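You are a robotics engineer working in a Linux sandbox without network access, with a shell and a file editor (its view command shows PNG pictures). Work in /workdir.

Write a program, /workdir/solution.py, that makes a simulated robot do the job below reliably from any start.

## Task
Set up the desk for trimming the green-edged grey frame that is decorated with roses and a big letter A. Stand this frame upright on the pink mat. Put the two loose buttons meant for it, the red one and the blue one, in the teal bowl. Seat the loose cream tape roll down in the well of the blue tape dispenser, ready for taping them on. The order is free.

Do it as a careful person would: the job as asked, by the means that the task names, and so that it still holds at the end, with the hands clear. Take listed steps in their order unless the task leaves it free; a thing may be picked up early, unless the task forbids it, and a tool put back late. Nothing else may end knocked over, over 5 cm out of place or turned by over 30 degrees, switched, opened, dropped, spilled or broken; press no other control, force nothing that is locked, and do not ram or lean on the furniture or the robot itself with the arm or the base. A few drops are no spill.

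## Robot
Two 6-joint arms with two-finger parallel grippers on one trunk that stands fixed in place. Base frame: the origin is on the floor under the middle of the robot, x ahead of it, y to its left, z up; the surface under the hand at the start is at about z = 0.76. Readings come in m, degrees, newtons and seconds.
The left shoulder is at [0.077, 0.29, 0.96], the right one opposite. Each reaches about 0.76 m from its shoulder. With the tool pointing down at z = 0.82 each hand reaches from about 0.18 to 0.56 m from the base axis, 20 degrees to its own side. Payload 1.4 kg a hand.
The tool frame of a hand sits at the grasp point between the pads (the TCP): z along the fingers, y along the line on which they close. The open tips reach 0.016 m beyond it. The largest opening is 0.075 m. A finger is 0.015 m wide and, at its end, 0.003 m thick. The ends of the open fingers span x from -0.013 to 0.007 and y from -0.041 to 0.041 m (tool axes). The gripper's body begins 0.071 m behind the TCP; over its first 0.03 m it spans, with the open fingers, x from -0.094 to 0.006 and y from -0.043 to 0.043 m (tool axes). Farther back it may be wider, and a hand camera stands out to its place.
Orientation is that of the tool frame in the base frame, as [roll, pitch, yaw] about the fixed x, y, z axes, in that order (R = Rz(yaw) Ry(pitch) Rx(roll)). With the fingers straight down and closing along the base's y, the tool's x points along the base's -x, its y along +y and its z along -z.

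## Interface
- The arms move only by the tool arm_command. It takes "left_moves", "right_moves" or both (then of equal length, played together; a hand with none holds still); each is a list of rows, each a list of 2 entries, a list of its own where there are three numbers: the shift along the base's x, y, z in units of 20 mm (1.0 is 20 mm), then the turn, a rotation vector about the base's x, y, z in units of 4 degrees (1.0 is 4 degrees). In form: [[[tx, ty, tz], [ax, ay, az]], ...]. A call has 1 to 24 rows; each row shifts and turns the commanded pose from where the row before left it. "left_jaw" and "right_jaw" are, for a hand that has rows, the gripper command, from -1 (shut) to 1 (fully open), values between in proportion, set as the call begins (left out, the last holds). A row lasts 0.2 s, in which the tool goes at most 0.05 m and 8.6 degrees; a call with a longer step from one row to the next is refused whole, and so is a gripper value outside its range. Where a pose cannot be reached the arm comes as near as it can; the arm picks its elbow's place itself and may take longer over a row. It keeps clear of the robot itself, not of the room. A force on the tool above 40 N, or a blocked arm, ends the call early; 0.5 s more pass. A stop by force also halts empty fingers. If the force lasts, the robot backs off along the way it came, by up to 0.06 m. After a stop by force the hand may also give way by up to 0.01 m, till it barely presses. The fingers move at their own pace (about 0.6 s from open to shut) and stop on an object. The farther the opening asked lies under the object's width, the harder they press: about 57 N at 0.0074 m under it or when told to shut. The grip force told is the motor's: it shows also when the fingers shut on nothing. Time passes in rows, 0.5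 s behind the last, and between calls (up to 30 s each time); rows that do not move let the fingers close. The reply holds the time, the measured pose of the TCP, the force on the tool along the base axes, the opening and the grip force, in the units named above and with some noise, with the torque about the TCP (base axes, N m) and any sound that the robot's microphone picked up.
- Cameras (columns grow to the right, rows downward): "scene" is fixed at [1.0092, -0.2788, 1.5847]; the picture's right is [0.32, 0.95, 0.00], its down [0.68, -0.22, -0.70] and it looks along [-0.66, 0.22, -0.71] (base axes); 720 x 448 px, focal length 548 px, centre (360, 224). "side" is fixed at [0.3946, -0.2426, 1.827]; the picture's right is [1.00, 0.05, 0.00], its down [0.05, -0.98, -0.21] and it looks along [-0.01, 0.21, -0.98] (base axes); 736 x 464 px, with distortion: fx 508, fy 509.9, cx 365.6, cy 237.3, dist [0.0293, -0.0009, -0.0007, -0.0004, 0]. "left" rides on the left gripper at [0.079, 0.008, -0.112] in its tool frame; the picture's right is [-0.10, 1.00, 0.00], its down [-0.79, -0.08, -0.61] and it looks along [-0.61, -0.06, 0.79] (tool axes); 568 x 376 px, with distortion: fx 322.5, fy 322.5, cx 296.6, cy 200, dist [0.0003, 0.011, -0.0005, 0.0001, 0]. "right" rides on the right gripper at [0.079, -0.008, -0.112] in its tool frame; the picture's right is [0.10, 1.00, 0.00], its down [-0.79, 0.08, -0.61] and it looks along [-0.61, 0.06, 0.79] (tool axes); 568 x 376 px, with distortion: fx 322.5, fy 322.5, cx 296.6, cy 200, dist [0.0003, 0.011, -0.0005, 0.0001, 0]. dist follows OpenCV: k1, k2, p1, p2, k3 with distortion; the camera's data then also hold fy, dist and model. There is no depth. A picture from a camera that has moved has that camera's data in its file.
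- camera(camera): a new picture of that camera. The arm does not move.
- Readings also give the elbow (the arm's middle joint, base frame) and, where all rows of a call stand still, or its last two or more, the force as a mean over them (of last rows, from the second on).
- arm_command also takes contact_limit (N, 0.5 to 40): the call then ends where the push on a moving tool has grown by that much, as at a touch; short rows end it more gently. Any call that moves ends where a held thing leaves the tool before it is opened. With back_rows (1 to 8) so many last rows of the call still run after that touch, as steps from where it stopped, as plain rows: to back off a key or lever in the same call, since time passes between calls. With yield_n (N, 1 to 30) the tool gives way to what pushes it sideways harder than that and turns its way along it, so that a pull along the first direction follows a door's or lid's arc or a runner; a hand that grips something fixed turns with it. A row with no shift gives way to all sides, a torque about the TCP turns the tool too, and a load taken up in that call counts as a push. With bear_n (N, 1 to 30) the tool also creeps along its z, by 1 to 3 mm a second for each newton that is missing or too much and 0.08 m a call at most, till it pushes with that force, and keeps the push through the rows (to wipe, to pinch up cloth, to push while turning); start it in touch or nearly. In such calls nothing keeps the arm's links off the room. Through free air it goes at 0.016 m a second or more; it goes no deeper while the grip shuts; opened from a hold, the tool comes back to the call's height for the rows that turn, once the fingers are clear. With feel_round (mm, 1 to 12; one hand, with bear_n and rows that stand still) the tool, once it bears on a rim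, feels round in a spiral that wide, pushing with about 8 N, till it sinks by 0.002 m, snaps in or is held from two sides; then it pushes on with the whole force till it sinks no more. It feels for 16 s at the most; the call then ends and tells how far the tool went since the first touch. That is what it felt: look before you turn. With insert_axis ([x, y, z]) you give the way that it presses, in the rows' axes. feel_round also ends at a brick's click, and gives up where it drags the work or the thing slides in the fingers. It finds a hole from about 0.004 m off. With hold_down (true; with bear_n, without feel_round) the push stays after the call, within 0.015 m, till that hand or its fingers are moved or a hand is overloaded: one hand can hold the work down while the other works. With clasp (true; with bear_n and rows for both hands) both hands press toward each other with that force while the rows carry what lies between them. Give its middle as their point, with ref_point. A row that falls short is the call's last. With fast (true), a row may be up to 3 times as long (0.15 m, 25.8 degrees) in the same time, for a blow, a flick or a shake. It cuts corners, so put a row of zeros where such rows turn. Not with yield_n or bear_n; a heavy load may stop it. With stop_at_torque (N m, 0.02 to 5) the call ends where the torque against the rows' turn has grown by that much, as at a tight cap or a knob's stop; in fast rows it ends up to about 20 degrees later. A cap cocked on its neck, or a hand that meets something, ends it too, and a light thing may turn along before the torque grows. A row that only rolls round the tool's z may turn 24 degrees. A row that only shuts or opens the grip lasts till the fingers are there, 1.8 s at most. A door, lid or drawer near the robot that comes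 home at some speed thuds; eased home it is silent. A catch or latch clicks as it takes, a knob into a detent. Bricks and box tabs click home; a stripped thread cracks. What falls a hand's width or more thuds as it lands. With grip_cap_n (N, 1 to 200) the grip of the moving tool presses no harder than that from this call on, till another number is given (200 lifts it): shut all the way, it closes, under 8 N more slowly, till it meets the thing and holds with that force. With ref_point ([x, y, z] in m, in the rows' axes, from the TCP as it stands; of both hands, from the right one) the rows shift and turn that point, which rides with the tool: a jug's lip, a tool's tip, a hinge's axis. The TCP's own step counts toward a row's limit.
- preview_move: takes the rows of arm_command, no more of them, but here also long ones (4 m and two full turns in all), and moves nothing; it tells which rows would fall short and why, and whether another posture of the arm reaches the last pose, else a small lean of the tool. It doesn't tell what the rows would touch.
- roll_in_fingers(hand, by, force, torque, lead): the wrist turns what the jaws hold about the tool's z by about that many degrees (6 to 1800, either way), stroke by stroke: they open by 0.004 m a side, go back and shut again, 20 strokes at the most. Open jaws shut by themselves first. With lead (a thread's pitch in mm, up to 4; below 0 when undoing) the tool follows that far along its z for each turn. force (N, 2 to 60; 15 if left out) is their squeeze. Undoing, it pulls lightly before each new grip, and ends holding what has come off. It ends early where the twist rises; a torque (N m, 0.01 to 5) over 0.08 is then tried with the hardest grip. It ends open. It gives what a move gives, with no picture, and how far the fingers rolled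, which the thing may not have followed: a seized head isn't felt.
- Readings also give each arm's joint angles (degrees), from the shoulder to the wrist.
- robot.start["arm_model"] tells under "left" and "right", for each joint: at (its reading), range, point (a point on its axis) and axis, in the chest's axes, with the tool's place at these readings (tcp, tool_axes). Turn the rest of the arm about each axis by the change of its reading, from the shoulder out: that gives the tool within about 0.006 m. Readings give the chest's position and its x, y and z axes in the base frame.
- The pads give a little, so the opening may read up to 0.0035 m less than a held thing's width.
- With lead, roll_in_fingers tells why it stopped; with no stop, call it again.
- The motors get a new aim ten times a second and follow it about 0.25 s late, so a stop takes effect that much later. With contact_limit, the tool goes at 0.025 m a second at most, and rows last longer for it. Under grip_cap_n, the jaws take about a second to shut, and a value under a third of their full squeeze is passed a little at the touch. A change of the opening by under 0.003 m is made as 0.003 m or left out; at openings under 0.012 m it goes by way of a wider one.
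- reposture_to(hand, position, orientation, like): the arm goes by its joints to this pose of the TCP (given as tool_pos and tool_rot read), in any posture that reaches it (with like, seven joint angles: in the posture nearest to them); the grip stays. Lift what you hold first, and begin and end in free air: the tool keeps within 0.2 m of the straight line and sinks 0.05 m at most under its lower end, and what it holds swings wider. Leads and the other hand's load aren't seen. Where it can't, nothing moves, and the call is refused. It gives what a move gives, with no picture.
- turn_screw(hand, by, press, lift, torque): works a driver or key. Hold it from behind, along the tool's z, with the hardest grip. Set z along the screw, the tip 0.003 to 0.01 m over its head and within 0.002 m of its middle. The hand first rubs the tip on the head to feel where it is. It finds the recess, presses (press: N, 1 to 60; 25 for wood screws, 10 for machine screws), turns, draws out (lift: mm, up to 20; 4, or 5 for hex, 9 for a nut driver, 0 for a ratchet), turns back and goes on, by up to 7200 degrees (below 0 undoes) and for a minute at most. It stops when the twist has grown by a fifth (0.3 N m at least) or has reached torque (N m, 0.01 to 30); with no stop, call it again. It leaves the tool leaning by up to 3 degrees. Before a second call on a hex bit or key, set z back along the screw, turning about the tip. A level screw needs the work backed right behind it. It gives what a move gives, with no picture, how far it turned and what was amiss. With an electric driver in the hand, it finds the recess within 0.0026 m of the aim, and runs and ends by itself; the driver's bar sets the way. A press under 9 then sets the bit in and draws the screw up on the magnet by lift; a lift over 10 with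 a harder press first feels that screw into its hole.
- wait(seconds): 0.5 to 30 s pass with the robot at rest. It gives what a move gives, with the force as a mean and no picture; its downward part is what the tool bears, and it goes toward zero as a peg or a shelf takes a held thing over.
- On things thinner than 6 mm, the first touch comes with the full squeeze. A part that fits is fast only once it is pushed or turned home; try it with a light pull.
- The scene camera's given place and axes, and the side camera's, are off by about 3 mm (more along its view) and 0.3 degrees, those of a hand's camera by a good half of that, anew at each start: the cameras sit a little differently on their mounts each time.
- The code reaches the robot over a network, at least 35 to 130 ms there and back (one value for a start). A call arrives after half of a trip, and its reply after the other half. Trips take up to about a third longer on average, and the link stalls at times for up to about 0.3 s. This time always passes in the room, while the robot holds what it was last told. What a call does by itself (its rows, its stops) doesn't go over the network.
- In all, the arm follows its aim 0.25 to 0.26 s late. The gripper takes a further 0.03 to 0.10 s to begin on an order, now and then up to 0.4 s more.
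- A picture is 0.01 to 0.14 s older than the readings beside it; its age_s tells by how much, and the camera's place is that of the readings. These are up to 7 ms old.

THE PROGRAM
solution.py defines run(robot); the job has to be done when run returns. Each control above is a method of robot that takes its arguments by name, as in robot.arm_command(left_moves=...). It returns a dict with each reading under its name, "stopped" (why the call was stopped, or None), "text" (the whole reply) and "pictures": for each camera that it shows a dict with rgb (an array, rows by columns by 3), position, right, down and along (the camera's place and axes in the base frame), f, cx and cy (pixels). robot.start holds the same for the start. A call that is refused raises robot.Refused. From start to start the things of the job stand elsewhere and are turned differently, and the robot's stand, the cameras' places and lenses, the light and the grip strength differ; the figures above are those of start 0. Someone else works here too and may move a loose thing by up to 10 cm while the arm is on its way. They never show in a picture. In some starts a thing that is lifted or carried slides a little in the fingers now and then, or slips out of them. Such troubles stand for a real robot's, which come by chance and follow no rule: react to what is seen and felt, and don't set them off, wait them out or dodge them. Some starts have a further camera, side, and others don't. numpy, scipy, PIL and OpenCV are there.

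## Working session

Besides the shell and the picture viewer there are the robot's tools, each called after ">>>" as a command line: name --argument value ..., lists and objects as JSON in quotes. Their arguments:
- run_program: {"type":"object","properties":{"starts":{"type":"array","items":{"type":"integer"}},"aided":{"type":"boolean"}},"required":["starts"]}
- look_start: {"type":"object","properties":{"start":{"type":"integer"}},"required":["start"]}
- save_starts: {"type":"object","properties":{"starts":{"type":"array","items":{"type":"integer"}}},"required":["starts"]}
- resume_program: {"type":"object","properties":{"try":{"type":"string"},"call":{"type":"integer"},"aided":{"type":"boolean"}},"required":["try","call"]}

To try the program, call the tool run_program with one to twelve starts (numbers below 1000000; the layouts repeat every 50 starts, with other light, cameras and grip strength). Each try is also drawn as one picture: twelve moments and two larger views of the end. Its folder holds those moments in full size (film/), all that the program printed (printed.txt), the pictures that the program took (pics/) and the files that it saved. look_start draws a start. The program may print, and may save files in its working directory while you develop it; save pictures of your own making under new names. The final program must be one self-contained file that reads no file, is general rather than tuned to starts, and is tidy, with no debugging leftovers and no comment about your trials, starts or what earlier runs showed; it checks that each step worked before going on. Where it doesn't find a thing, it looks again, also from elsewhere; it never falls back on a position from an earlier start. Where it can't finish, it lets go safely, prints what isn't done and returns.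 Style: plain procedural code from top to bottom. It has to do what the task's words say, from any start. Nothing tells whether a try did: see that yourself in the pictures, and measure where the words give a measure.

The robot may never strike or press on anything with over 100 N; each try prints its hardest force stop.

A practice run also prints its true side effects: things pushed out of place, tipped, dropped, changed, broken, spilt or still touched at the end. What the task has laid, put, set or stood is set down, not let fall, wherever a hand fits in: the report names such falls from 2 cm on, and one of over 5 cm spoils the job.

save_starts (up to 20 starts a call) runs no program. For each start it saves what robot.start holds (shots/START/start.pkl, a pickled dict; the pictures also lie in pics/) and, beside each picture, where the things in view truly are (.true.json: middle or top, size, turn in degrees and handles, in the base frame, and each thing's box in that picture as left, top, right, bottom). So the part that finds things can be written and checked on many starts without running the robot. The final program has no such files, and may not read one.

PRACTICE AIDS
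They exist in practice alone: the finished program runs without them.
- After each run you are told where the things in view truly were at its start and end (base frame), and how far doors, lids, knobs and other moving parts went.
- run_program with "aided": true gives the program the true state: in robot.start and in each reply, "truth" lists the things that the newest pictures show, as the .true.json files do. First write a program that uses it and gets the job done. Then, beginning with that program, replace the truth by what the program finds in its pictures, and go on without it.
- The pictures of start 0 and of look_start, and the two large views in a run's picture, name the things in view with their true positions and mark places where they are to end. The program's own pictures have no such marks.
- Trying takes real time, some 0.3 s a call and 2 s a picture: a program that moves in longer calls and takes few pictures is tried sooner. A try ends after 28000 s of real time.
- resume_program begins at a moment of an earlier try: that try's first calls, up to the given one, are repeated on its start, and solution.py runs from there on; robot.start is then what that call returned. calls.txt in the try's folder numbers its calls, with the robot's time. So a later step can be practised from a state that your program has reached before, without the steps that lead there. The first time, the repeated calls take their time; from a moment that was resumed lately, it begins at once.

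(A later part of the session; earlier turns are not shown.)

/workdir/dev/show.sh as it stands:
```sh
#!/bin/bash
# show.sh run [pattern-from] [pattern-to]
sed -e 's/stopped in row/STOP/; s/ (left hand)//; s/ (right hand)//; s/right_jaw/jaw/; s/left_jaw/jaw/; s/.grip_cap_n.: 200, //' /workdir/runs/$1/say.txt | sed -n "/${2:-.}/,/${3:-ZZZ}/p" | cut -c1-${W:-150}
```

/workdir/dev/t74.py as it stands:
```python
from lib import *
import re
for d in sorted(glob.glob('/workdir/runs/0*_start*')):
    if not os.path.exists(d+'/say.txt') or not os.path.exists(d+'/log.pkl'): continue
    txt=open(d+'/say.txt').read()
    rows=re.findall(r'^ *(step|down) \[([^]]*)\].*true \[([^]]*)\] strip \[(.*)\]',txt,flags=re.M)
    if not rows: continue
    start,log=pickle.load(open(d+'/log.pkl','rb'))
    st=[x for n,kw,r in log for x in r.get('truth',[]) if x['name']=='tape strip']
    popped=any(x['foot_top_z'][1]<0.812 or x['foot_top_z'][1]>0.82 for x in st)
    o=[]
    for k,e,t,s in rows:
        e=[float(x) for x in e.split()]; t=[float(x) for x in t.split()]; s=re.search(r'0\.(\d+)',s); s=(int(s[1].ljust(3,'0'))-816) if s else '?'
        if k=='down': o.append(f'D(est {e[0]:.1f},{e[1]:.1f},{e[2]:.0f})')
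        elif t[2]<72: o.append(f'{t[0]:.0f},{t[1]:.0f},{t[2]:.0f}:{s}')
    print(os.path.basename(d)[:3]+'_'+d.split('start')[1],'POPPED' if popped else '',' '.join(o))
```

>>> run_program --starts '[161,210,139,28,29,36,128,38,7,110,73]' --aided true

```text
start 161: the program ran to its end; ended at 432 s after 340 calls; force stops 0; side effects: none; picture: runs/029_start161/film.png
truly, at the start (base frame, m): decorated letter frame middle [0.308, 0.086, 0.829], turned 43.0 degrees; pink craft mat middle [0.678, 0.183, 0.761], turned -58.0 degrees; button middle [0.46, -0.013, 0.762], turned 32.0 degrees; bead bowl middle [0.675, -0.24, 0.783], turned 35.0 degrees; button middle [0.528, -0.092, 0.762], turned 157.0 degrees; tape roll middle [0.491, 0.129, 0.785], turned 46.0 degrees; tape dispenser well top [0.578, -0.002, 0.77], turned -45.0 degrees; frame strut middle [0.272, 0.118, 0.8], turned to 59.5 degrees (shut 0.0, open 60.0); tape strip middle [0.548, -0.032, 0.816], turned -45.0 degrees; ink pad middle [0.396, 0.368, 0.768], turned -45.0 degrees; tape dispenser middle [0.573, -0.007, 0.788], turned -45.0 degrees; rubber stamp middle [0.29, 0.417, 0.774], turned -45.0 degrees; rubber stamp middle [0.329, 0.456, 0.774], turned -40.0 degrees; middle desk drawer middle [0.517, 0.022, 0.653], slid to 0.0 (shut 0.0, open 0.32); chipboard card middle [0.488, 0.467, 0.761], turned -49.0 degrees
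truly, at the end (base frame, m): decorated letter frame middle [0.637, 0.221, 0.831], turned 119.0 degrees; pink craft mat middle [0.678, 0.183, 0.761], turned -58.0 degrees; bead bowl middle [0.675, -0.24, 0.783], turned 35.0 degrees; button middle [0.678, -0.239, 0.772], turned 118.0 degrees; tape roll middle [0.578, -0.002, 0.795], turned -44.0 degrees; tape dispenser well top [0.578, -0.002, 0.77], turned -45.0 degrees; paint dauber middle [0.301, 0.598, 0.801], turned -45.0 degrees; wooden plaque middle [0.216, 0.513, 0.766], turned -42.0 degrees; rubber stamp middle [0.29, 0.417, 0.774], turned -45.0 degrees; rubber stamp middle [0.329, 0.456, 0.774], turned -40.0 degrees; bead jar lid middle [0.41, 0.707, 0.849], turned -45.0 degrees; sanding block middle [0.113, 0.608, 0.775], turned 45.0 degrees; paint palette middle [0.382, 0.552, 0.765], turned -45.0 degrees; ink pad middle [0.396, 0.368, 0.768], turned -45.0 degrees; bead jar middle [0.41, 0.707, 0.806], turned -45.0 degrees; sponge middle [0.042, 0.693, 0.776]
truly, parts that move: frame strut turns from 0 (shut) to 60 (open) degrees: 59.5 at the start, 59.5 to 59.9 on the way, 59.7 at the end; middle desk drawer slides from 0 (shut) to 320 (open) mm: 0 at the start, 0 to 0 on the way, 0 at the end; pencil box lid turns from 0 (shut) to 100 (open) degrees: -0 at the start, -0 to -0 on the way, -0 at the end; trinket box lid turns from 0 (shut) to 105 (open) degrees: -0 at the start, -0 to -0 on the way, -0 at the end; hole press lever turns from 0 (shut) to 30 (open) degrees: -0 at the start, -0 to -0 on the way, -0 at the end; hole press pin slides from 0 (shut) to 22 (open) mm: -0 at the start, -0 to -0 on the way, -0 at the end
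Done.

start 210: the program ran to its end; ended at 337 s after 249 calls; force stops 0; side effects: none; picture: runs/029_start210/film.png
truly, at the start (base frame, m): decorated letter frame middle [0.445, 0.241, 0.829], turned -105.0 degrees; pink craft mat middle [0.708, 0.0, 0.761], turned -103.0 degrees; button middle [0.404, -0.05, 0.762], turned 95.0 degrees; bead bowl middle [0.442, -0.325, 0.783], turned 100.0 degrees; button middle [0.299, -0.203, 0.762], turned -93.0 degrees; tape roll middle [0.474, 0.018, 0.785], turned -5.0 degrees; tape dispenser well top [0.507, -0.06, 0.77], turned -90.0 degrees; tape strip middle [0.465, -0.06, 0.816], turned -90.0 degrees; frame strut middle [0.492, 0.233, 0.8], turned to 59.5 degrees (shut 0.0, open 60.0); tape dispenser middle [0.5, -0.06, 0.788], turned -90.0 degrees; rubber stamp middle [0.6, 0.44, 0.774], turned -90.0 degrees; left desk drawer middle [0.482, 0.55, 0.653], slid to 0.0 (shut 0.0, open 0.32); chipboard scrap middle [0.59, -0.201, 0.761], turned -65.0 degrees; wooden plaque middle [0.615, 0.56, 0.766], turned -87.0 degrees; ink pad middle [0.64, 0.33, 0.768], turned -90.0 degrees; hole press lever middle [0.616, -0.41, 0.895], turned to -0.0 degrees (shut 0.0, open 30.0)
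truly, at the end (base frame, m): decorated letter frame middle [0.681, 0.032, 0.831], turned 151.0 degrees; pink craft mat middle [0.708, 0.0, 0.761], turned -103.0 degrees; button middle [0.441, -0.328, 0.769], turned 50.0 degrees; bead bowl middle [0.442, -0.325, 0.783], turned 100.0 degrees; button middle [0.44, -0.326, 0.772], turned -4.0 degrees; tape roll middle [0.508, -0.061, 0.795], turned -90.0 degrees; tape dispenser well top [0.507, -0.06, 0.77], turned -90.0 degrees
truly, parts that move: frame strut turns from 0 (shut) to 60 (open) degrees: 59.5 at the start, 58.1 to 59.9 on the way, 58.1 at the end; left desk drawer slides from 0 (shut) to 320 (open) mm: 0 at the start, 0 to 0 on the way, 0 at the end; hole press lever turns from 0 (shut) to 30 (open) degrees: -0 at the start, -0 to -0 on the way, -0 at the end; hole press pin slides from 0 (shut) to 22 (open) mm: -0 at the start, -0 to -0 on the way, -0 at the end; middle desk drawer slides from 0 (shut) to 320 (open) mm: 0 at the start, 0 to 0 on the way, 0 at the end
Done.

start 139: the program ran to its end; ended at 349 s after 272 calls; force stops 0; side effects: none; picture: runs/029_start139/film.png
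truly, at the start (base frame, m): decorated letter frame middle [0.42, 0.227, 0.829], turned -42.0 degrees; pink craft mat middle [0.708, 0.0, 0.761], turned -103.0 degrees; button middle [0.341, -0.034, 0.762], turned -65.0 degrees; bead bowl middle [0.485, -0.323, 0.783], turned -14.0 degrees; button middle [0.345, -0.09, 0.762], turned -45.0 degrees; tape roll middle [0.427, 0.069, 0.785], turned -98.0 degrees; tape dispenser well top [0.507, -0.06, 0.77], turned -90.0 degrees; tape strip middle [0.465, -0.06, 0.816], turned -90.0 degrees; tape dispenser middle [0.5, -0.06, 0.788], turned -90.0 degrees; frame strut middle [0.449, 0.265, 0.8], turned to 59.5 degrees (shut 0.0, open 60.0); chipboard scrap middle [0.59, -0.201, 0.761], turned -65.0 degrees; rubber stamp middle [0.6, 0.44, 0.774], turned -90.0 degrees; chipboard scrap middle [0.582, -0.33, 0.761], turned -20.0 degrees; left desk drawer middle [0.482, 0.55, 0.653], slid to 0.0 (shut 0.0, open 0.32); middle desk drawer middle [0.481, 0.0, 0.653], slid to 0.0 (shut 0.0, open 0.32); hole press lever middle [0.616, -0.41, 0.895], turned to -0.0 degrees (shut 0.0, open 30.0)
truly, at the end (base frame, m): decorated letter frame middle [0.682, 0.028, 0.831], turned 10.0 degrees; pink craft mat middle [0.709, -0.001, 0.761], turned -103.0 degrees; bead bowl middle [0.485, -0.323, 0.783], turned -14.0 degrees; button middle [0.487, -0.324, 0.772], turned -75.0 degrees; tape roll middle [0.508, -0.06, 0.795], turned -90.0 degrees; tape dispenser well top [0.507, -0.06, 0.77], turned -90.0 degrees
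truly, parts that move: frame strut turns from 0 (shut) to 60 (open) degrees: 59.5 at the start, 59.5 to 59.9 on the way, 59.5 at the end; left desk drawer slides from 0 (shut) to 320 (open) mm: 0 at the start, 0 to 0 on the way, 0 at the end; middle desk drawer slides from 0 (shut) to 320 (open) mm: 0 at the start, 0 to 0 on the way, 0 at the end; hole press lever turns from 0 (shut) to 30 (open) degrees: -0 at the start, -0 to -0 on the way, -0 at the end; hole press pin slides from 0 (shut) to 22 (open) mm: -0 at the start, -0 to -0 on the way, -0 at the end
Done.

start 28: the program ran to its end; ended at 379 s after 282 calls; force stops 0; side effects: none; picture: runs/029_start28/film.png
truly, at the start (base frame, m): decorated letter frame middle [0.44, 0.295, 0.829], turned 37.0 degrees; pink craft mat middle [0.708, -0.05, 0.761], turned -103.0 degrees; button middle [0.405, 0.102, 0.762], turned 173.0 degrees; bead bowl middle [0.447, -0.364, 0.783], turned 129.0 degrees; button middle [0.31, -0.268, 0.762], turned 83.0 degrees; tape roll middle [0.414, 0.003, 0.785], turned -130.0 degrees; tape dispenser well top [0.507, -0.11, 0.77], turned -90.0 degrees; tape strip middle [0.465, -0.11, 0.816], turned -90.0 degrees; tape dispenser middle [0.5, -0.11, 0.788], turned -90.0 degrees; frame strut middle [0.408, 0.33, 0.8], turned to 59.5 degrees (shut 0.0, open 60.0); chipboard scrap middle [0.59, -0.251, 0.761], turned -65.0 degrees; middle desk drawer middle [0.481, -0.05, 0.653], slid to 0.0 (shut 0.0, open 0.32); ink pad middle [0.64, 0.28, 0.768], turned -90.0 degrees; chipboard scrap middle [0.582, -0.38, 0.761], turned -20.0 degrees
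truly, at the end (base frame, m): decorated letter frame middle [0.683, -0.019, 0.831], turned 11.0 degrees; pink craft mat middle [0.708, -0.05, 0.761], turned -103.0 degrees; button middle [0.447, -0.365, 0.769], turned 133.0 degrees; bead bowl middle [0.447, -0.364, 0.783], turned 129.0 degrees; button middle [0.452, -0.367, 0.772], turned 171.0 degrees; tape roll middle [0.508, -0.111, 0.795], turned -90.0 degrees; tape dispenser well top [0.507, -0.11, 0.77], turned -90.0 degrees
truly, parts that move: frame strut turns from 0 (shut) to 60 (open) degrees: 59.5 at the start, 59.4 to 59.9 on the way, 59.7 at the end; middle desk drawer slides from 0 (shut) to 320 (open) mm: 0 at the start, 0 to 0 on the way, 0 at the end; hole press lever turns from 0 (shut) to 30 (open) degrees: -0 at the start, -0 to -0 on the way, -0 at the end; hole press pin slides from 0 (shut) to 22 (open) mm: -0 at the start, -0 to -0 on the way, -0 at the end; left desk drawer slides from 0 (shut) to 320 (open) mm: 0 at the start, 0 to 0 on the way, 0 at the end; trinket box lid turns from 0 (shut) to 105 (open) degrees: -0 at the start, -0 to -0 on the way, -0 at the end
Done.

start 29: the program ran to its end; ended at 425 s after 306 calls; force stops 0; side effects: none; picture: runs/029_start29/film.png
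truly, at the start (base frame, m): decorated letter frame middle [0.395, 0.165, 0.829], turned -19.0 degrees; pink craft mat middle [0.658, 0.0, 0.761], turned -103.0 degrees; button middle [0.251, -0.018, 0.762], turned -8.0 degrees; bead bowl middle [0.421, -0.256, 0.783], turned 57.0 degrees; button middle [0.307, -0.242, 0.762], turned -147.0 degrees; tape roll middle [0.479, 0.019, 0.785], turned -139.0 degrees; tape dispenser well top [0.457, -0.06, 0.77], turned -90.0 degrees; tape strip middle [0.415, -0.06, 0.816], turned -90.0 degrees; tape dispenser middle [0.45, -0.06, 0.788], turned -90.0 degrees; chipboard scrap middle [0.54, -0.201, 0.761], turned -65.0 degrees; hole press lever middle [0.566, -0.41, 0.895], turned to -0.0 degrees (shut 0.0, open 30.0); frame strut middle [0.406, 0.211, 0.8], turned to 59.5 degrees (shut 0.0, open 60.0); chipboard scrap middle [0.532, -0.329, 0.761], turned -20.0 degrees; rubber stamp middle [0.55, 0.44, 0.774], turned -90.0 degrees; self-adhesive rose middle [0.62, -0.28, 0.766], turned -16.0 degrees; hole press pin middle [0.615, -0.41, 0.83], slid to -0.0 (shut 0.0, open 0.022)
truly, at the end (base frame, m): decorated letter frame middle [0.654, 0.05, 0.831], turned 70.0 degrees; pink craft mat middle [0.658, 0.0, 0.761], turned -103.0 degrees; button middle [0.42, -0.256, 0.769], turned -88.0 degrees; bead bowl middle [0.421, -0.256, 0.783], turned 57.0 degrees; button middle [0.42, -0.258, 0.772], turned 168.0 degrees; tape roll middle [0.457, -0.061, 0.795], turned -90.0 degrees; tape dispenser well top [0.457, -0.06, 0.77], turned -90.0 degrees; hole press lever middle [0.566, -0.41, 0.895], turned to -0.0 degrees (shut 0.0, open 30.0); embosser crank middle [0.543, -0.69, 0.872], turned to 0.0 degrees (shut 0.0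, open 720.0)
truly, parts that move: hole press lever turns from 0 (shut) to 30 (open) degrees: -0 at the start, -0 to -0 on the way, -0 at the end; frame strut turns from 0 (shut) to 60 (open) degrees: 59.5 at the start, 59.5 to 59.9 on the way, 59.5 at the end; hole press pin slides from 0 (shut) to 22 (open) mm: -0 at the start, -0 to -0 on the way, -0 at the end; embosser crank turns from 0 (shut) to 720 (open) degrees: 0 at the start, 0 to 0 on the way, 0 at the end; middle desk drawer slides from 0 (shut) to 320 (open) mm: 0 at the start, 0 to 0 on the way, 0 at the end; pencil box lid turns from 0 (shut) to 100 (open) degrees: -0 at the start, -0 to -0 on the way, -0 at the end
Done.

start 36: the program ran to its end; ended at 361 s after 308 calls; force stops 0; side effects: none; picture: runs/029_start36/film.png
truly, at the start (base frame, m): decorated letter frame middle [0.275, 0.333, 0.828], turned 2.0 degrees; pink craft mat middle [0.608, 0.05, 0.761], turned -103.0 degrees; button middle [0.413, 0.135, 0.762], turned -99.0 degrees; bead bowl middle [0.362, -0.168, 0.783], turned -141.0 degrees; button middle [0.202, -0.105, 0.762], turned 58.0 degrees; tape roll middle [0.336, 0.161, 0.785], turned -161.0 degrees; tape dispenser well top [0.407, -0.01, 0.77], turned -90.0 degrees; hole press lever middle [0.516, -0.36, 0.895], turned to -0.0 degrees (shut 0.0, open 30.0); chipboard scrap middle [0.482, -0.279, 0.761], turned -20.0 degrees; tape strip middle [0.365, -0.01, 0.816], turned -90.0 degrees; hole press pin middle [0.565, -0.36, 0.83], slid to -0.0 (shut 0.0, open 0.022); ink pad middle [0.54, 0.38, 0.768], turned -90.0 degrees; chipboard scrap middle [0.49, -0.151, 0.761], turned -65.0 degrees; tape dispenser middle [0.4, -0.01, 0.788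], turned -90.0 degrees; hole press middle [0.553, -0.36, 0.81], turned -90.0 degrees; self-adhesive rose middle [0.57, -0.23, 0.766], turned -16.0 degrees
truly, at the end (base frame, m): decorated letter frame middle [0.609, 0.1, 0.83], turned 71.0 degrees; pink craft mat middle [0.608, 0.05, 0.761], turned -103.0 degrees; button middle [0.363, -0.172, 0.769], turned -161.0 degrees; bead bowl middle [0.362, -0.168, 0.783], turned -141.0 degrees; button middle [0.361, -0.168, 0.772], turned -36.0 degrees; tape roll middle [0.407, -0.01, 0.795], turned -90.0 degrees; tape dispenser well top [0.407, -0.01, 0.77], turned -90.0 degrees; embosser crank middle [0.493, -0.64, 0.872], turned to 0.0 degrees (shut 0.0, open 720.0); hole press lever middle [0.516, -0.36, 0.895], turned to -0.0 degrees (shut 0.0, open 30.0); rubber stamp middle [0.5, 0.49, 0.774], turned -90.0 degrees
truly, parts that move: hole press lever turns from 0 (shut) to 30 (open) degrees: -0 at the start, -0 to -0 on the way, -0 at the end; hole press pin slides from 0 (shut) to 22 (open) mm: -0 at the start, -0 to -0 on the way, -0 at the end; middle desk drawer slides from 0 (shut) to 320 (open) mm: 0 at the start, 0 to 0 on the way, 0 at the end; embosser crank turns from 0 (shut) to 720 (open) degrees: 0 at the start, 0 to 0 on the way, 0 at the end; left desk drawer slides from 0 (shut) to 320 (open) mm: 0 at the start, 0 to 0 on the way, 0 at the end; frame strut turns from 0 (shut) to 60 (open) degrees: 59.9 at the start, 59.4 to 59.9 on the way, 59.9 at the end; pencil box lid turns from 0 (shut) to 100 (open) degrees: -0 at the start, -0 to -0 on the way, -0 at the end
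Done.

start 128: the program ran to its end; ended at 407 s after 330 calls; force stops 0; side effects: none; picture: runs/029_start128/film.png
truly, at the start (base frame, m): decorated letter frame middle [0.44, 0.295, 0.829], turned 37.0 degrees; pink craft mat middle [0.708, -0.05, 0.761], turned -103.0 degrees; button middle [0.405, 0.102, 0.762], turned 173.0 degrees; bead bowl middle [0.447, -0.364, 0.783], turned 129.0 degrees; button middle [0.31, -0.268, 0.762], turned 83.0 degrees; tape roll middle [0.414, 0.003, 0.785], turned -130.0 degrees; tape dispenser well top [0.507, -0.11, 0.77], turned -90.0 degrees; tape strip middle [0.465, -0.11, 0.816], turned -90.0 degrees; tape dispenser middle [0.5, -0.11, 0.788], turned -90.0 degrees; frame strut middle [0.408, 0.33, 0.8], turned to 59.5 degrees (shut 0.0, open 60.0); chipboard scrap middle [0.59, -0.251, 0.761], turned -65.0 degrees; middle desk drawer middle [0.481, -0.05, 0.653], slid to 0.0 (shut 0.0, open 0.32); ink pad middle [0.64, 0.28, 0.768], turned -90.0 degrees; chipboard scrap middle [0.582, -0.38, 0.761], turned -20.0 degrees
truly, at the end (base frame, m): decorated letter frame middle [0.671, -0.108, 0.831], turned 0.0 degrees; pink craft mat middle [0.708, -0.05, 0.761], turned -103.0 degrees; bead bowl middle [0.447, -0.364, 0.783], turned 129.0 degrees; button middle [0.446, -0.366, 0.772], turned 142.0 degrees; tape roll middle [0.507, -0.111, 0.795], turned -89.0 degrees; tape dispenser well top [0.507, -0.11, 0.77], turned -90.0 degrees
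truly, parts that move: frame strut turns from 0 (shut) to 60 (open) degrees: 59.5 at the start, 56.3 to 59.8 on the way, 56.3 at the end; middle desk drawer slides from 0 (shut) to 320 (open) mm: 0 at the start, 0 to 0 on the way, 0 at the end; hole press lever turns from 0 (shut) to 30 (open) degrees: -0 at the start, -0 to -0 on the way, -0 at the end; hole press pin slides from 0 (shut) to 22 (open) mm: -0 at the start, -0 to -0 on the way, -0 at the end; left desk drawer slides from 0 (shut) to 320 (open) mm: 0 at the start, 0 to 0 on the way, 0 at the end
Done.

start 38: the program ran to its end; ended at 1197 s after 620 calls; force stops 0; side effects: none; picture: runs/029_start38/film.png
truly, at the start (base frame, m): decorated letter frame middle [0.35, 0.142, 0.829], turned -88.0 degrees; pink craft mat middle [0.607, 0.183, 0.761], turned -58.0 degrees; button middle [0.244, 0.064, 0.762], turned -58.0 degrees; bead bowl middle [0.564, -0.231, 0.783], turned 150.0 degrees; button middle [0.446, -0.144, 0.762], turned -179.0 degrees; tape roll middle [0.46, 0.05, 0.785], turned -35.0 degrees; tape dispenser well top [0.507, -0.002, 0.77], turned -45.0 degrees; frame strut middle [0.397, 0.148, 0.8], turned to 59.5 degrees (shut 0.0, open 60.0); tape strip middle [0.477, -0.032, 0.816], turned -45.0 degrees; ink pad middle [0.325, 0.368, 0.768], turned -45.0 degrees; tape dispenser middle [0.502, -0.007, 0.788], turned -45.0 degrees; rubber stamp middle [0.219, 0.417, 0.774], turned -45.0 degrees; middle desk drawer middle [0.447, 0.022, 0.653], slid to 0.0 (shut 0.0, open 0.32); rubber stamp middle [0.258, 0.456, 0.774], turned -40.0 degrees; chipboard card middle [0.417, 0.467, 0.761], turned -49.0 degrees; sequin pot lid middle [0.666, 0.173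, 0.778], turned -45.0 degrees
truly, at the end (base frame, m): decorated letter frame middle [0.598, 0.146, 0.83], turned -155.0 degrees; pink craft mat middle [0.607, 0.183, 0.761], turned -58.0 degrees; button middle [0.171, 0.077, 0.762], turned -57.0 degrees; bead bowl middle [0.564, -0.231, 0.783], turned 150.0 degrees; button middle [0.565, -0.231, 0.769], turned -74.0 degrees; tape roll middle [0.508, -0.001, 0.795], turned -44.0 degrees; tape dispenser well top [0.507, -0.002, 0.77], turned -45.0 degrees; paint dauber middle [0.23, 0.598, 0.801], turned -45.0 degrees; bead jar lid middle [0.339, 0.707, 0.849], turned -45.0 degrees; rubber stamp middle [0.258, 0.456, 0.774], turned -40.0 degrees; rubber stamp middle [0.219, 0.417, 0.774], turned -45.0 degrees; wooden plaque middle [0.145, 0.513, 0.766], turned -42.0 degrees; paint palette middle [0.311, 0.552, 0.765], turned -45.0 degrees; bead jar middle [0.339, 0.707, 0.806], turned -45.0 degrees; ink pad middle [0.325, 0.368, 0.768], turned -45.0 degrees; sanding block middle [0.042, 0.608, 0.775], turned 45.0 degrees
truly, parts that move: frame strut turns from 0 (shut) to 60 (open) degrees: 59.5 at the start, 59.5 to 59.9 on the way, 59.8 at the end; middle desk drawer slides from 0 (shut) to 320 (open) mm: 0 at the start, 0 to 0 on the way, 0 at the end; trinket box lid turns from 0 (shut) to 105 (open) degrees: -0 at the start, -0 to -0 on the way, -0 at the end; hole press lever turns from 0 (shut) to 30 (open) degrees: -0 at the start, -0 to -0 on the way, -0 at the end; hole press pin slides from 0 (shut) to 22 (open) mm: -0 at the start, -0 to -0 on the way, -0 at the end
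Not done: the red button is not in the bowl.

start 7: the program ran to its end; ended at 512 s after 340 calls; force stops 0; side effects: none; picture: runs/029_start7/film.png
truly, at the start (base frame, m): decorated letter frame middle [0.409, 0.205, 0.829], turned -117.0 degrees; pink craft mat middle [0.658, 0.0, 0.761], turned -103.0 degrees; button middle [0.278, 0.066, 0.762], turned -97.0 degrees; bead bowl middle [0.428, -0.348, 0.783], turned 39.0 degrees; button middle [0.384, -0.22, 0.762], turned -136.0 degrees; tape roll middle [0.415, 0.049, 0.785], turned 108.0 degrees; tape dispenser well top [0.457, -0.06, 0.77], turned -90.0 degrees; tape strip middle [0.415, -0.06, 0.816], turned -90.0 degrees; tape dispenser middle [0.45, -0.06, 0.788], turned -90.0 degrees; frame strut middle [0.453, 0.186, 0.8], turned to 59.5 degrees (shut 0.0, open 60.0); chipboard scrap middle [0.54, -0.201, 0.761], turned -65.0 degrees; chipboard scrap middle [0.532, -0.33, 0.761], turned -20.0 degrees; middle desk drawer middle [0.431, 0.0, 0.653], slid to 0.0 (shut 0.0, open 0.32); hole press lever middle [0.566, -0.41, 0.895], turned to -0.0 degrees (shut 0.0, open 30.0); self-adhesive rose middle [0.62, -0.28, 0.766], turned -16.0 degrees; self-adhesive rose middle [0.64, -0.235, 0.766], turned -53.0 degrees
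truly, at the end (base frame, m): decorated letter frame middle [0.634, -0.009, 0.831], turned 154.0 degrees; pink craft mat middle [0.658, 0.0, 0.761], turned -103.0 degrees; bead bowl middle [0.428, -0.348, 0.783], turned 39.0 degrees; button middle [0.429, -0.349, 0.772], turned -41.0 degrees; tape roll middle [0.458, -0.06, 0.795], turned 91.0 degrees; tape dispenser well top [0.457, -0.06, 0.77], turned -90.0 degrees; hole press lever middle [0.566, -0.41, 0.895], turned to -0.0 degrees (shut 0.0, open 30.0); embosser crank middle [0.543, -0.69, 0.872], turned to 0.0 degrees (shut 0.0, open 720.0)
truly, parts that move: frame strut turns from 0 (shut) to 60 (open) degrees: 59.5 at the start, 59.5 to 59.9 on the way, 59.7 at the end; middle desk drawer slides from 0 (shut) to 320 (open) mm: 0 at the start, 0 to 0 on the way, 0 at the end; hole press lever turns from 0 (shut) to 30 (open) degrees: -0 at the start, -0 to -0 on the way, -0 at the end; hole press pin slides from 0 (shut) to 22 (open) mm: -0 at the start, -0 to -0 on the way, -0 at the end; embosser crank turns from 0 (shut) to 720 (open) degrees: 0 at the start, 0 to 0 on the way, 0 at the end
Done.

start 110: the program ran to its end; ended at 332 s after 243 calls; force stops 0; side effects: none; picture: runs/029_start110/film.png
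truly, at the start (base frame, m): decorated letter frame middle [0.445, 0.241, 0.829], turned -105.0 degrees; pink craft mat middle [0.708, 0.0, 0.761], turned -103.0 degrees; button middle [0.404, -0.05, 0.762], turned 95.0 degrees; bead bowl middle [0.442, -0.325, 0.783], turned 100.0 degrees; button middle [0.299, -0.203, 0.762], turned -93.0 degrees; tape roll middle [0.474, 0.018, 0.785], turned -5.0 degrees; tape dispenser well top [0.507, -0.06, 0.77], turned -90.0 degrees; tape strip middle [0.465, -0.06, 0.816], turned -90.0 degrees; tape dispenser middle [0.5, -0.06, 0.788], turned -90.0 degrees; frame strut middle [0.491, 0.233, 0.8], turned to 59.5 degrees (shut 0.0, open 60.0); rubber stamp middle [0.6, 0.44, 0.774], turned -90.0 degrees; chipboard scrap middle [0.59, -0.201, 0.761], turned -65.0 degrees; left desk drawer middle [0.481, 0.55, 0.653], slid to 0.0 (shut 0.0, open 0.32); wooden plaque middle [0.615, 0.56, 0.766], turned -87.0 degrees; ink pad middle [0.64, 0.33, 0.768], turned -90.0 degrees; rubber stamp middle [0.655, 0.44, 0.774], turned -85.0 degrees
truly, at the end (base frame, m): decorated letter frame middle [0.679, 0.03, 0.831], turned 151.0 degrees; pink craft mat middle [0.708, 0.0, 0.761], turned -103.0 degrees; button middle [0.444, -0.328, 0.769], turned 36.0 degrees; bead bowl middle [0.442, -0.325, 0.783], turned 101.0 degrees; button middle [0.439, -0.325, 0.772], turned -3.0 degrees; tape roll middle [0.508, -0.06, 0.795], turned -90.0 degrees; tape dispenser well top [0.507, -0.06, 0.77], turned -90.0 degrees
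truly, parts that move: frame strut turns from 0 (shut) to 60 (open) degrees: 59.5 at the start, 59.5 to 59.9 on the way, 59.7 at the end; left desk drawer slides from 0 (shut) to 320 (open) mm: 0 at the start, 0 to 0 on the way, 0 at the end; hole press lever turns from 0 (shut) to 30 (open) degrees: -0 at the start, -0 to -0 on the way, -0 at the end; middle desk drawer slides from 0 (shut) to 320 (open) mm: 0 at the start, 0 to 0 on the way, 0 at the end; hole press pin slides from 0 (shut) to 22 (open) mm: -0 at the start, -0 to -0 on the way, -0 at the end
Done.

start 73: the program ran to its end; ended at 546 s after 422 calls; force stops 0; side effects: none; picture: runs/029_start73/film.png
truly, at the start (base frame, m): decorated letter frame middle [0.319, 0.122, 0.829], turned 94.0 degrees; pink craft mat middle [0.748, 0.183, 0.761], turned -58.0 degrees; button middle [0.558, -0.109, 0.762], turned -16.0 degrees; bead bowl middle [0.709, -0.237, 0.783], turned 64.0 degrees; button middle [0.508, -0.09, 0.762], turned 109.0 degrees; tape roll middle [0.513, 0.071, 0.785], turned 84.0 degrees; tape dispenser well top [0.649, -0.002, 0.77], turned -45.0 degrees; frame strut middle [0.272, 0.114, 0.8], turned to 59.5 degrees (shut 0.0, open 60.0); ink pad middle [0.466, 0.368, 0.768], turned -45.0 degrees; rubber stamp middle [0.36, 0.417, 0.774], turned -45.0 degrees; tape strip middle [0.619, -0.032, 0.816], turned -45.0 degrees; rubber stamp middle [0.399, 0.456, 0.774], turned -40.0 degrees; tape dispenser middle [0.643, -0.007, 0.788], turned -45.0 degrees; wooden plaque middle [0.286, 0.513, 0.766], turned -42.0 degrees
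truly, at the end (base frame, m): decorated letter frame middle [0.703, 0.219, 0.83], turned 122.0 degrees; pink craft mat middle [0.748, 0.183, 0.761], turned -58.0 degrees; button middle [0.709, -0.247, 0.772], turned -159.0 degrees; bead bowl middle [0.703, -0.241, 0.783], turned 61.0 degrees; button middle [0.705, -0.245, 0.769], turned -30.0 degrees; tape roll middle [0.648, 0.0, 0.795], turned 133.0 degrees; tape dispenser well top [0.649, -0.001, 0.77], turned -46.0 degrees; wooden plaque middle [0.286, 0.513, 0.766], turned -42.0 degrees; sanding block middle [0.184, 0.608, 0.775], turned 45.0 degrees; paint dauber middle [0.371, 0.598, 0.801], turned -45.0 degrees; rubber stamp middle [0.36, 0.417, 0.774], turned -45.0 degrees; rubber stamp middle [0.399, 0.456, 0.774], turned -40.0 degrees; sponge middle [0.113, 0.693, 0.776]; bead jar lid middle [0.481, 0.707, 0.849], turned -45.0 degrees; paint palette middle [0.452, 0.552, 0.765], turned -45.0 degrees
truly, parts that move: frame strut turns from 0 (shut) to 60 (open) degrees: 59.5 at the start, 59.5 to 59.9 on the way, 59.9 at the end; left desk drawer slides from 0 (shut) to 320 (open) mm: 0 at the start, 0 to 0 on the way, 0 at the end; middle desk drawer slides from 0 (shut) to 320 (open) mm: 0 at the start, 0 to 0 on the way, 0 at the end; trinket box lid turns from 0 (shut) to 105 (open) degrees: -0 at the start, -0 to -0 on the way, -0 at the end; hole press lever turns from 0 (shut) to 30 (open) degrees: -0 at the start, -0 to -0 on the way, -0 at the end; hole press pin slides from 0 (shut) to 22 (open) mm: -0 at the start, -0 to -0 on the way, -0 at the end
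Done.
```

```bash
cd /workdir/dev; cat ../solution.py; W=200 ./show.sh 029_start38 | grep -v "pic#\|^  #\|step\|  gauge" | grep -v "^find \(frame\|disp\|bowl\|roll\|blue\)" | cut -c1-165 | head -70
```

```text
import sys; sys.path.insert(0,'/workdir/dev')
from hooks import dev_run
def run(robot): dev_run(robot)
find red button [239.   60.8 762. ] yaw 0 err [-5.  -3.2  0. ] [1.55 0.1 ]
PLAN roll right final 6.0 place [ 0.503 -0.005  0.781] skew [15.  0. -0.] q [42. 50. 72. 30. 86. -6.] [33. 38. 95.  5. 84. -4.]
refit roll [455.2  48.  785.5] yaw 146 err [-4.8 -2.   0.5] 0.6 [1.03 0.81 1.  ] False
refit roll [456.2  48.3 785.5] yaw 146 err [-3.8 -1.7  0.5] 0.8 [1.07 0.78 1.  ] False
down -2.3 [ 2.3 -0.1  1.5]
took roll right
refit dispenser [497.7  -9.8 788. ] yaw 45 err [-4.3 -2.8  0. ] 0.4 [1.2  0.64 0.24] False
regauge roll [498.4  -3.7 853.2] yaw 135 err [-3.6 -2.7 -0.8] -1.4 [1.54 1.54] [ 0.5  0.2 -1.5  9.9  0.   8.1] 0.001
near [-1.8 -0.  88.2] true [-1.3 -0.  89. ] strip [[0.816, 0.816]]
near [-0.7 -0.1 70.4] true [ 0.1 -0.  71. ] strip [[0.816, 0.816]]
down [-0.2 -0.4 53.7] 6.6 true [ 0.1 -0.  54. ] strip [[0.81, 0.816]]
loose roll [502.7  -4.8 796.4] yaw 136 err [-5.3 -3.8  1.4] -0.4 [0]
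seated roll [503.6  -4.5 795.6] yaw 135 err [-4.4 -3.5  0.6] -0.9 [1.76]
PLAN red button right final 7.1 place [ 0.558 -0.235  0.776] skew [  0.   0. -30.] q [59. 40. 97. 39. 92. 94.] [ 4. 59. 59. 59. 93. 98.]
refit red button [237.7  61.5 762. ] yaw 0 err [-6.3 -2.5  0. ] [1.98 1.98 1.  ] False
refit red button [165.7  74.9 762. ] yaw 0 err [-7.3 -3.1  0. ] [0.51 1.2  0.9 ] True
setback
PLAN blue button right final 7.1 place [ 0.558 -0.235  0.776] skew [ 0.  0. 15.] q [22. 51. 79. 46. 91. 11.] [  14.   57.   63.   57.   92. -102.]
refit blue button [ 440.8 -147.9  762. ] yaw 0 err [-5.2 -3.9  0. ] [2.13 2.13 1.  ] False
refit blue button [ 440.1 -147.7  762. ] yaw 0 err [-5.9 -3.7  0. ] [2.13 2.13 1.  ] False
down 1.0 [-2.4  0.  -1. ]
took blue button right
refit bowl [ 560.6 -236.   783. ] yaw 0 err [-3.4 -5.   0. ] [1.85 1.85 1.08] False
down -0.0
in bowl blue button [ 560.7 -234.3  769. ] yaw 0 err [-4.3 -3.3  0. ] [1.93]
PLAN frame right final 4.8 place [0.596 0.14  0.762] skew [0. 0. 0.] q [ 35.  47.  81.  20.  28. -11.] [ 36.  46.  91. -29.  88.  47.]
refit frame [346.  139.3 829. ] yaw -89 err [-4.  -2.7  0. ] -0.6 [1.46 1.46 2.42] False
refit frame [345.7 140.7 829. ] yaw -90 err [-4.3 -1.3  0. ] -2.1 [1.29 1.29 1.55] False
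took frame right
regauge frame [586.9 131.8 839.7] yaw -159 err [-1.1 -2.2 -1.3] -4.0 [1.06 1.07] [ 0.2 -2.3  0.4 22.1 35.4 -2.7] 0.007
down -2.7
refit frame [593.  142.5 831. ] yaw -156 err [-5.  -3.5  1. ] -0.9 [1.32 1.29 2.51] False
find red button [168.7  74.4 762. ] yaw 0 err [-4.3 -3.6  0. ] [1.37 0.86 1.88]
PLAN red button right final 4.5 place [ 0.558 -0.236  0.776] skew [0. 0. 0.] q [65. 46. 90. 45. 81. 69.] [ 13.  59.  58.  55.  91. -57.]
refit red button [170.4  70.2 762. ] yaw 0 err [-2.6 -7.8  0. ] [0.19 0.13 1.  ] False
setback
find red button [168.7  74.4 762. ] yaw 0 err [-4.3 -3.6  0. ] [1.39 0.87]
PLAN red button right final 4.1 place [ 0.558 -0.236  0.776] skew [0. 0. 0.] q [65. 46. 89. 45. 81. 69.] [ 13.  59.  58.  55.  91. -57.]
refit red button [169.6  73.8 762. ] yaw 0 err [-3.4 -4.2  0. ] [0.2  0.14 1.  ] False
setback
find red button [168.7  74.4 762. ] yaw 0 err [-4.3 -3.6  0. ] [1.38 0.86]
PLAN red button left STOPOVER 4.5 place [0.265 0.08  0.76 ] skew [0. 0. 0.] q [ 47.  30. 123.  38.  81.  49.] [ 31.  36. 113.  40.  79.  62.]
refit red button [173.2  68.  762. ] yaw 0 err [  0.2 -10.    0. ] [ 0.2  -0.53  1.  ] False
setback
find red button [170.1  74.2 762. ] yaw 0 err [-2.9 -3.8  0. ] [1.36 0.83]
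PLAN red button right final 5.0 place [ 0.558 -0.236  0.776] skew [  0.   0. -15.] q [56. 54. 88. 48. 58. 71.] [ 3. 59. 60. 57. 88. 97.]
refit red button [166.6  75.1 762. ] yaw 0 err [-6.4 -2.9  0. ] [2.01 2.01 1.  ] False
refit red button [164.5  77.9 762. ] yaw 0 err [-8.5 -0.1  0. ] [1.91 1.91 1.  ] False
down 31.0 [  3.6  -0.8 -35.7]
refit red button [164.1  78.4 762. ] yaw 0 err [-8.9  0.4  0. ] [1.85 1.85 1.  ] False
down 31.3 [  4.5  -0.4 -35.4]
setback
find red button [167.2  72.4 762. ] yaw 0 err [-3.8 -4.6  0. ] [1.38 0.85 1.93]
PLAN red button right final 5.4 place [ 0.558 -0.236  0.776] skew [0. 0. 0.] q [65. 46. 90. 45. 81. 69.] [ 13.  59.  58.  54.  91. -57.]
refit red button [165.5  72.9 762. ] yaw 0 err [-5.5 -4.1  0. ] [0.08 0.17 1.  ] False
setback
find red button [167.1  72.4 762. ] yaw 0 err [-3.9 -4.6  0. ] [1.38 0.83]
PLAN red button right final 5.0 place [ 0.558 -0.236  0.776] skew [0. 0. 0.] q [65. 46. 90. 45. 81. 69.] [ 13.  54.  67.  51.  89. -87.]
refit red button [172.4  71.3 762. ] yaw 0 err [ 1.4 -5.7  0. ] [0.16 0.21 1.  ] False
setback
find red button [167.2  72.4 762. ] yaw 0 err [-3.8 -4.6  0. ] [1.37 0.85]
PLAN red button right final 5.4 place [ 0.558 -0.236  0.776] skew [0. 0. 0.] q [65. 46. 91. 45. 81. 69.] [ 13.  59.  58.  55.  91. -57.]
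refit red button [160.9  67.7 762. ] yaw 0 err [-10.1  -9.3   0. ] [ 0.08 -0.62  1.  ] False
setback
find red button [167.1  72.4 762. ] yaw 0 err [-3.9 -4.6  0. ] [1.39 0.85]
PLAN red button right final 5.0 place [ 0.558 -0.236  0.776] skew [0. 0. 0.] q [61. 53. 82. 53. 71. 63.] [ 17.  54.  70.  51. 100. -99.]
refit red button [165.3  73.3 762. ] yaw 0 err [-5.7 -3.7  0. ] [1.78 1.78 1.  ] False
refit red button [164.8  73.6 762. ] yaw 0 err [-6.2 -3.4  0. ] [1.61 1.61 1.  ] False
down 37.2 [  1.3  -0.3 -40.2]
setback
```

```bash
cd /workdir/dev; for d in ../runs/029_*; do echo "$(basename $d) $(grep -A1 '^took frame' $d/say.txt | grep -o 'gap [0-9.]*' | tr '\n' ' ') | $(grep 'gauge frame' $d/say.txt | awk '{printf "%s%s ", ($1=="regauge"?"R":""), $NF*1000}')"; done; python3 t74.py 2>/dev/null | grep "^02[89]" | cut -c1-150
```

```text
029_start110 gap 0.0214  | 4 3 7 7 7 9 8 3 10 13 8 R2 
029_start128 gap 0.0118  | 8 8 9 9 10 38 1 2 2 7 1 2 3 3 7 6 6 R5 
029_start139 gap 0.0118  | 6 5 4 4 4 3 4 5 5 2 3 5 R3 
029_start161 gap 0.0117  | 5 5 9 7 5 3 4 4 2 2 2 3 3 R4 
029_start210 gap 0.0216  | 8 8 5 10 13 6 8 11 10 14 R10 
029_start28 gap 0.0119  | 3 4 4 4 4 4 1 4 1 1 4 1 4 4 R4 
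029_start29 gap 0.0115  | 3 13 9 10 12 10 11 10 10 10 10 12 13 R13 
029_start36 gap 0.0119  | 4 1 2 3 4 3 2 3 3 3 3 3 3 3 3 6 2 3 R3 
029_start38 gap 0.0217  | 5 5 5 4 4 8 4 11 7 R7 
029_start7 gap 0.0213  | 4 5 4 5 9 6 6 6 7 R7 
029_start73 gap 0.0214  | 9 9 7 6 7 7 7 6 7 7 7 8 8 R8 
028_101  -2,0,70:0 -2,0,69:0 -2,0,65:-3 0,1,54:-6 0,1,50:-7 D(est -0.2,0.6,49)
028_111  -1,-1,63:-4 -1,-2,57:-5 D(est -0.6,-0.0,56)
028_134  -1,1,71:0 0,2,63:-2 1,2,57:-4 D(est 0.4,0.9,57)
028_139  -2,-1,64:-4 -1,0,55:-6 0,0,53:-6 D(est 1.1,1.8,53)
028_161  -2,1,70:0 -2,1,64:-5 -1,0,56:-7 D(est -0.7,-0.2,56)
028_178  -3,-1,68:-3 -3,-1,68:-3 0,0,69:0 -3,0,70:-1 2,2,71:0 0,1,48:-6 0,1,48:-6 D(est -0.2,0.4,47)
028_184  -2,0,71:0 -1,0,63:-4 0,1,55:-6 0,1,50:-6 D(est -0.4,0.6,49)
028_188  -1,-0,70:0 -1,-1,64:-3 0,-1,54:-6 0,-1,52:-6 D(est 0.4,-0.2,52)
028_210  -2,-1,69:-1 -2,0,66:-2 1,1,58:-3 D(est 0.9,0.7,56)
028_223  1,-2,71:0 1,-1,65:0 1,-1,51:-5 1,-1,50:-6 D(est -1.6,-0.1,49)
028_23  -1,-0,57:-7 D(est -3.3,-0.6,57) -1,2,64:-3 -1,2,61:-5 2,1,57:-1 D(est -0.1,0.8,58)
029_110  -2,-1,64:-4 0,0,54:-6 0,0,50:-6 D(est -0.2,0.2,49)
029_128  -3,-2,69:-2 0,0,71:-2 0,0,60:-4 0,0,51:-6 0,-1,51:-6 D(est -0.8,1.0,53)
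029_139  -3,-1,71:0 -2,0,66:-2 -1,0,56:-6 0,0,54:-6 D(est 0.5,0.6,52)
029_161  -5,-1,65:-6 -3,-1,68:-2 -1,-1,68:0 0,-1,68:0 2,-1,58:-2 D(est 1.0,-1.2,57)
029_210  -2,-2,63:-5 -1,-1,56:-7 0,0,50:-6 D(est 0.2,0.5,48)
029_28  0,0,63:-2 0,1,53:-6 0,1,52:-6 D(est 0.2,0.6,52)
029_29  -2,1,69:-1 -2,-2,68:-1 -2,-1,64:-4 -1,-2,57:-7 D(est -1.2,-0.8,57)
029_36  -3,0,66:-4 -2,-1,56:-7 -1,-1,56:-7 D(est -0.5,-1.6,54)
029_38  0,-0,71:0 0,-0,63:-3 0,-0,54:-6 0,-0,54:-6 D(est -0.2,-0.4,54)
029_7  0,0,61:-4 0,0,53:-6 0,0,50:-6 D(est -0.9,-0.5,51)
029_73  4,-1,68:0 3,-1,63:0 5,-2,59:0 D(est -0.3,-0.7,59) 4,-1,68:0 4,-1,67:0 5,-1,67:0 6,-1,68:0 6,-1,60:0 6,-3,59:0 D(est -0.8,1.1,59) 3,-1,60:0 4,-
```

View /workdir/runs/029_start38/film.png

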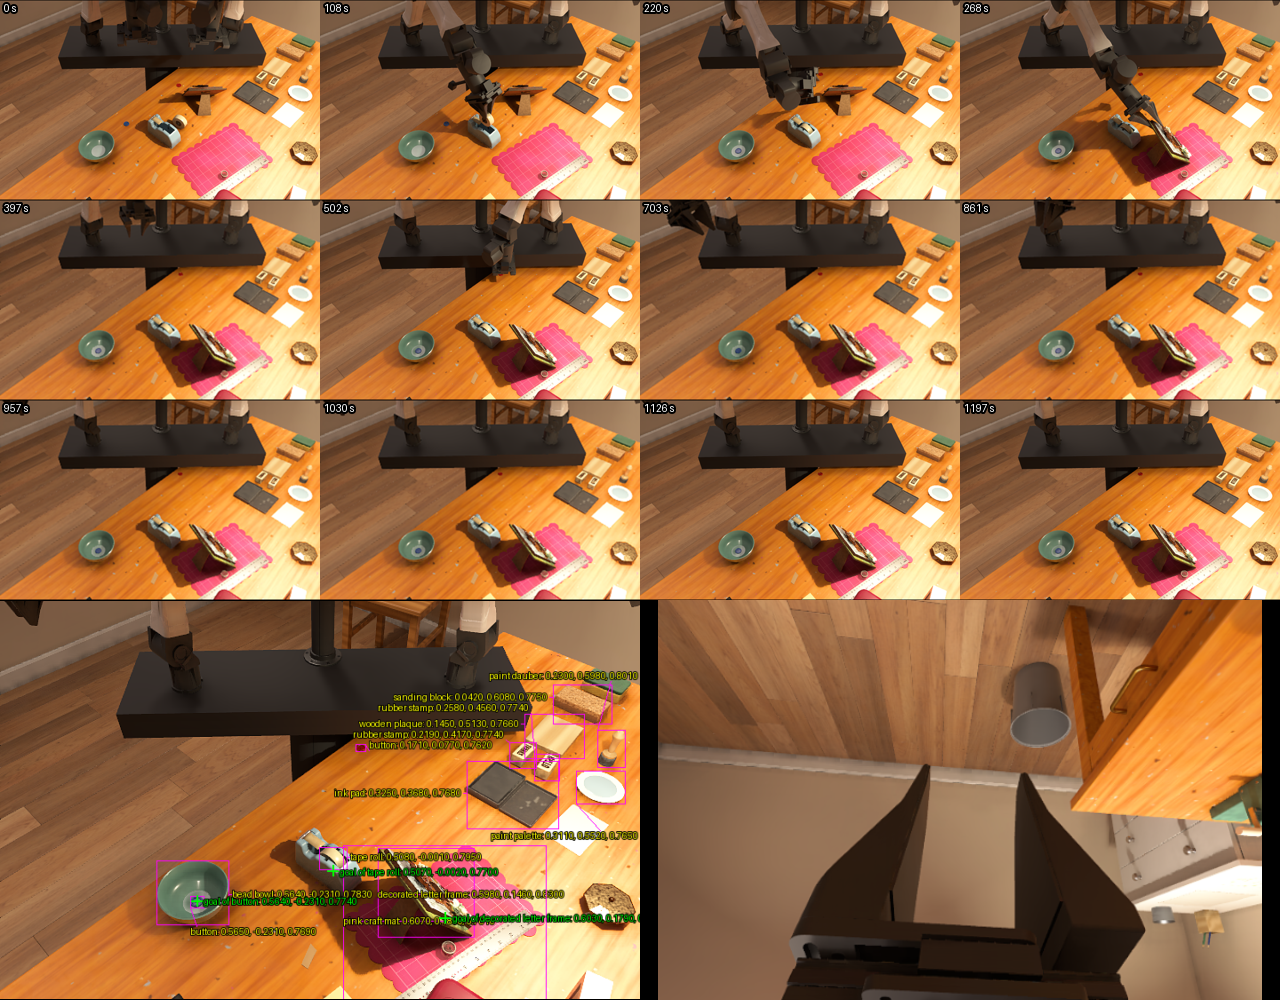

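```bash
cd /workdir/dev; grep -n -B12 -A3 "^down 31.0" ../runs/029_start38/say.txt | cut -c1-150; grep -B4 "0.19 0.13 1" ../runs/029_start38/say.txt | cut -c1-150;  cat t53.py; cat snap.py
```

```text
336-  #359 t=575.0 r n=5  [0.2063, 0.079, 0.8149] F [-1.9, -2.6, 1.1] gap 0.0395 0.1  
337-  #362 t=576.2 r n=1  [0.2063, 0.0791, 0.8149] F [-0.6, -2.5, 1.6] gap 0.0395 0.1  
338-  pic#363 r  q=0.51 a=217 chi=8 [ 2.6  2.5  3.8 -0.1 -0.2  0.2]
339-refit red button [166.6  75.1 762. ] yaw 0 err [-6.4 -2.9  0. ] [2.01 2.01 1.  ] False
340-  #364 t=578.2 r n=6  [0.1861, 0.0823, 0.8021] F [3.4, 2.9, -1.4] gap 0.0395 0.1  
341-  #365 t=579.2 r n=8  [0.186, 0.0823, 0.8021] F [4.6, 3.6, -1.7] gap 0.0395 0.1  
342-  #366 t=580.0 r n=1  [0.186, 0.0823, 0.8022] F [3.4, 3.2, -1.4] gap 0.0395 0.1  
343-  pic#367 r  q=0.54 a=165 chi=18 [-6.3  3.  -1.7  0.6 -0.8 -0. ]
344-refit red button [164.5  77.9 762. ] yaw 0 err [-8.5 -0.1  0. ] [1.91 1.91 1.  ] False
345-  #368 t=581.2 r n=6  [0.1859, 0.0823, 0.8022] F [3.7, 2.8, -2.1] gap 0.0395 0.0  
346-  #369 t=582.2 r n=6  [0.1859, 0.0823, 0.8022] F [4.2, 3.1, -1.8] gap 0.0395 0.0  
347-  #370 t=583.2 r n=6  [0.1858, 0.0823, 0.8023] F [3.5, 2.9, -2.0] gap 0.0395 0.1  
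348:down 31.0 [  3.6  -0.8 -35.7]
349-  #371 t=584.5 r n=4  [0.1858, 0.0824, 0.8023] F [2.9, 2.6, -1.2] gap 0.0395 0.1  
350-  #372 t=585.5 r n=8  [0.1857, 0.0824, 0.8023] F [3.0, 2.9, -1.1] gap 0.0395 0.0  
351-  #373 t=586.3 r n=1  [0.1857, 0.0824, 0.8024] F [3.3, 2.8, -1.8] gap 0.0395 0.1  
  #278 t=353.3 r n=24  [0.2836, 0.0412, 0.8803] F [-4.8, -6.7, -0.8] gap 0.0395 0.1  
  #279 t=355.0 r n=6  [0.1837, 0.0943, 0.8322] F [0.8, 0.1, 1.3] gap 0.0395 0.1  
  #282 t=356.2 r n=1  [0.1836, 0.0942, 0.8321] F [0.4, -1.4, 1.1] gap 0.0395 0.0  
  pic#283 r  q=0.67 a=258 chi=12 [-0.3  0.2 -0.3  0.3 -1.2 -0.2]
refit red button [170.4  70.2 762. ] yaw 0 err [-2.6 -7.8  0. ] [0.19 0.13 1.  ] False
# t53.py RUN out.png idx... : montage of logged pictures
from lib import *
from PIL import Image
run=sys.argv[1]; start,log=pickle.load(open(f'/workdir/runs/{run}/log.pkl','rb'))
ims=[]
for i in map(int,sys.argv[3:]):
    n,kw,r=log[i-1]; im=Image.fromarray(np.asarray(r['pictures'][kw['camera']]['rgb'])); ims.append(im.resize((568,376)))
W=2 if len(ims)<5 else 3; H=(len(ims)+W-1)//W; M=Image.new('RGB',(568*W,376*H))
for k,im in enumerate(ims): M.paste(im,(568*(k%W),376*(k//W)))
M.save('/workdir/tmp/'+sys.argv[2])
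"""snap.py RUN CALL : replay RUN with its own source up to CALL and save the program's state"""
from lib import *
import lib
def snapshot(run,call):
    f=f'/workdir/tmp/snap_{run}_{call}.pkl'
    if not os.path.exists(f):
        g={}; exec(compile(open(f'/workdir/runs/{run}/source.py').read(),'src','exec'),g); plans=[]; pics=[]
        g['note']=lambda tag,*a: plans.append(a[0]) if tag=='plan' else None
        look0=g['look']
        def look(c):
            p=look0(c); pics.append((R.i,{k:v for k,v in p.items() if k in ('rgb','pose','f','fy','cx','cy','lens','open','camera')})); return p
        g['look']=look
        R=Replay(run); R.log=R.log[:call]
        try: g['run'](R)
        except Done as e: assert R.i==call,(R.i,call)
        st={k:v for k,v in g['state'].items() if k!='robot'}
        pickle.dump((st,g['arms'],g['things'],plans[-1] if plans else None,dict(pics[-8:]),R.truth),open(f,'wb'))
    return pickle.load(open(f,'rb'))
def restore(g,run,call):
    st,a,t,plan,pics,truth=snapshot(run,call)
    for k,v in (('state',st),('arms',a),('things',t)): g[k].clear(); g[k].update(v)
    return plan,pics,truth
if __name__=='__main__':
    for a in sys.argv[1:]: run,c=a.split(':'); snapshot(run,int(c)); print('ok',a)
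```

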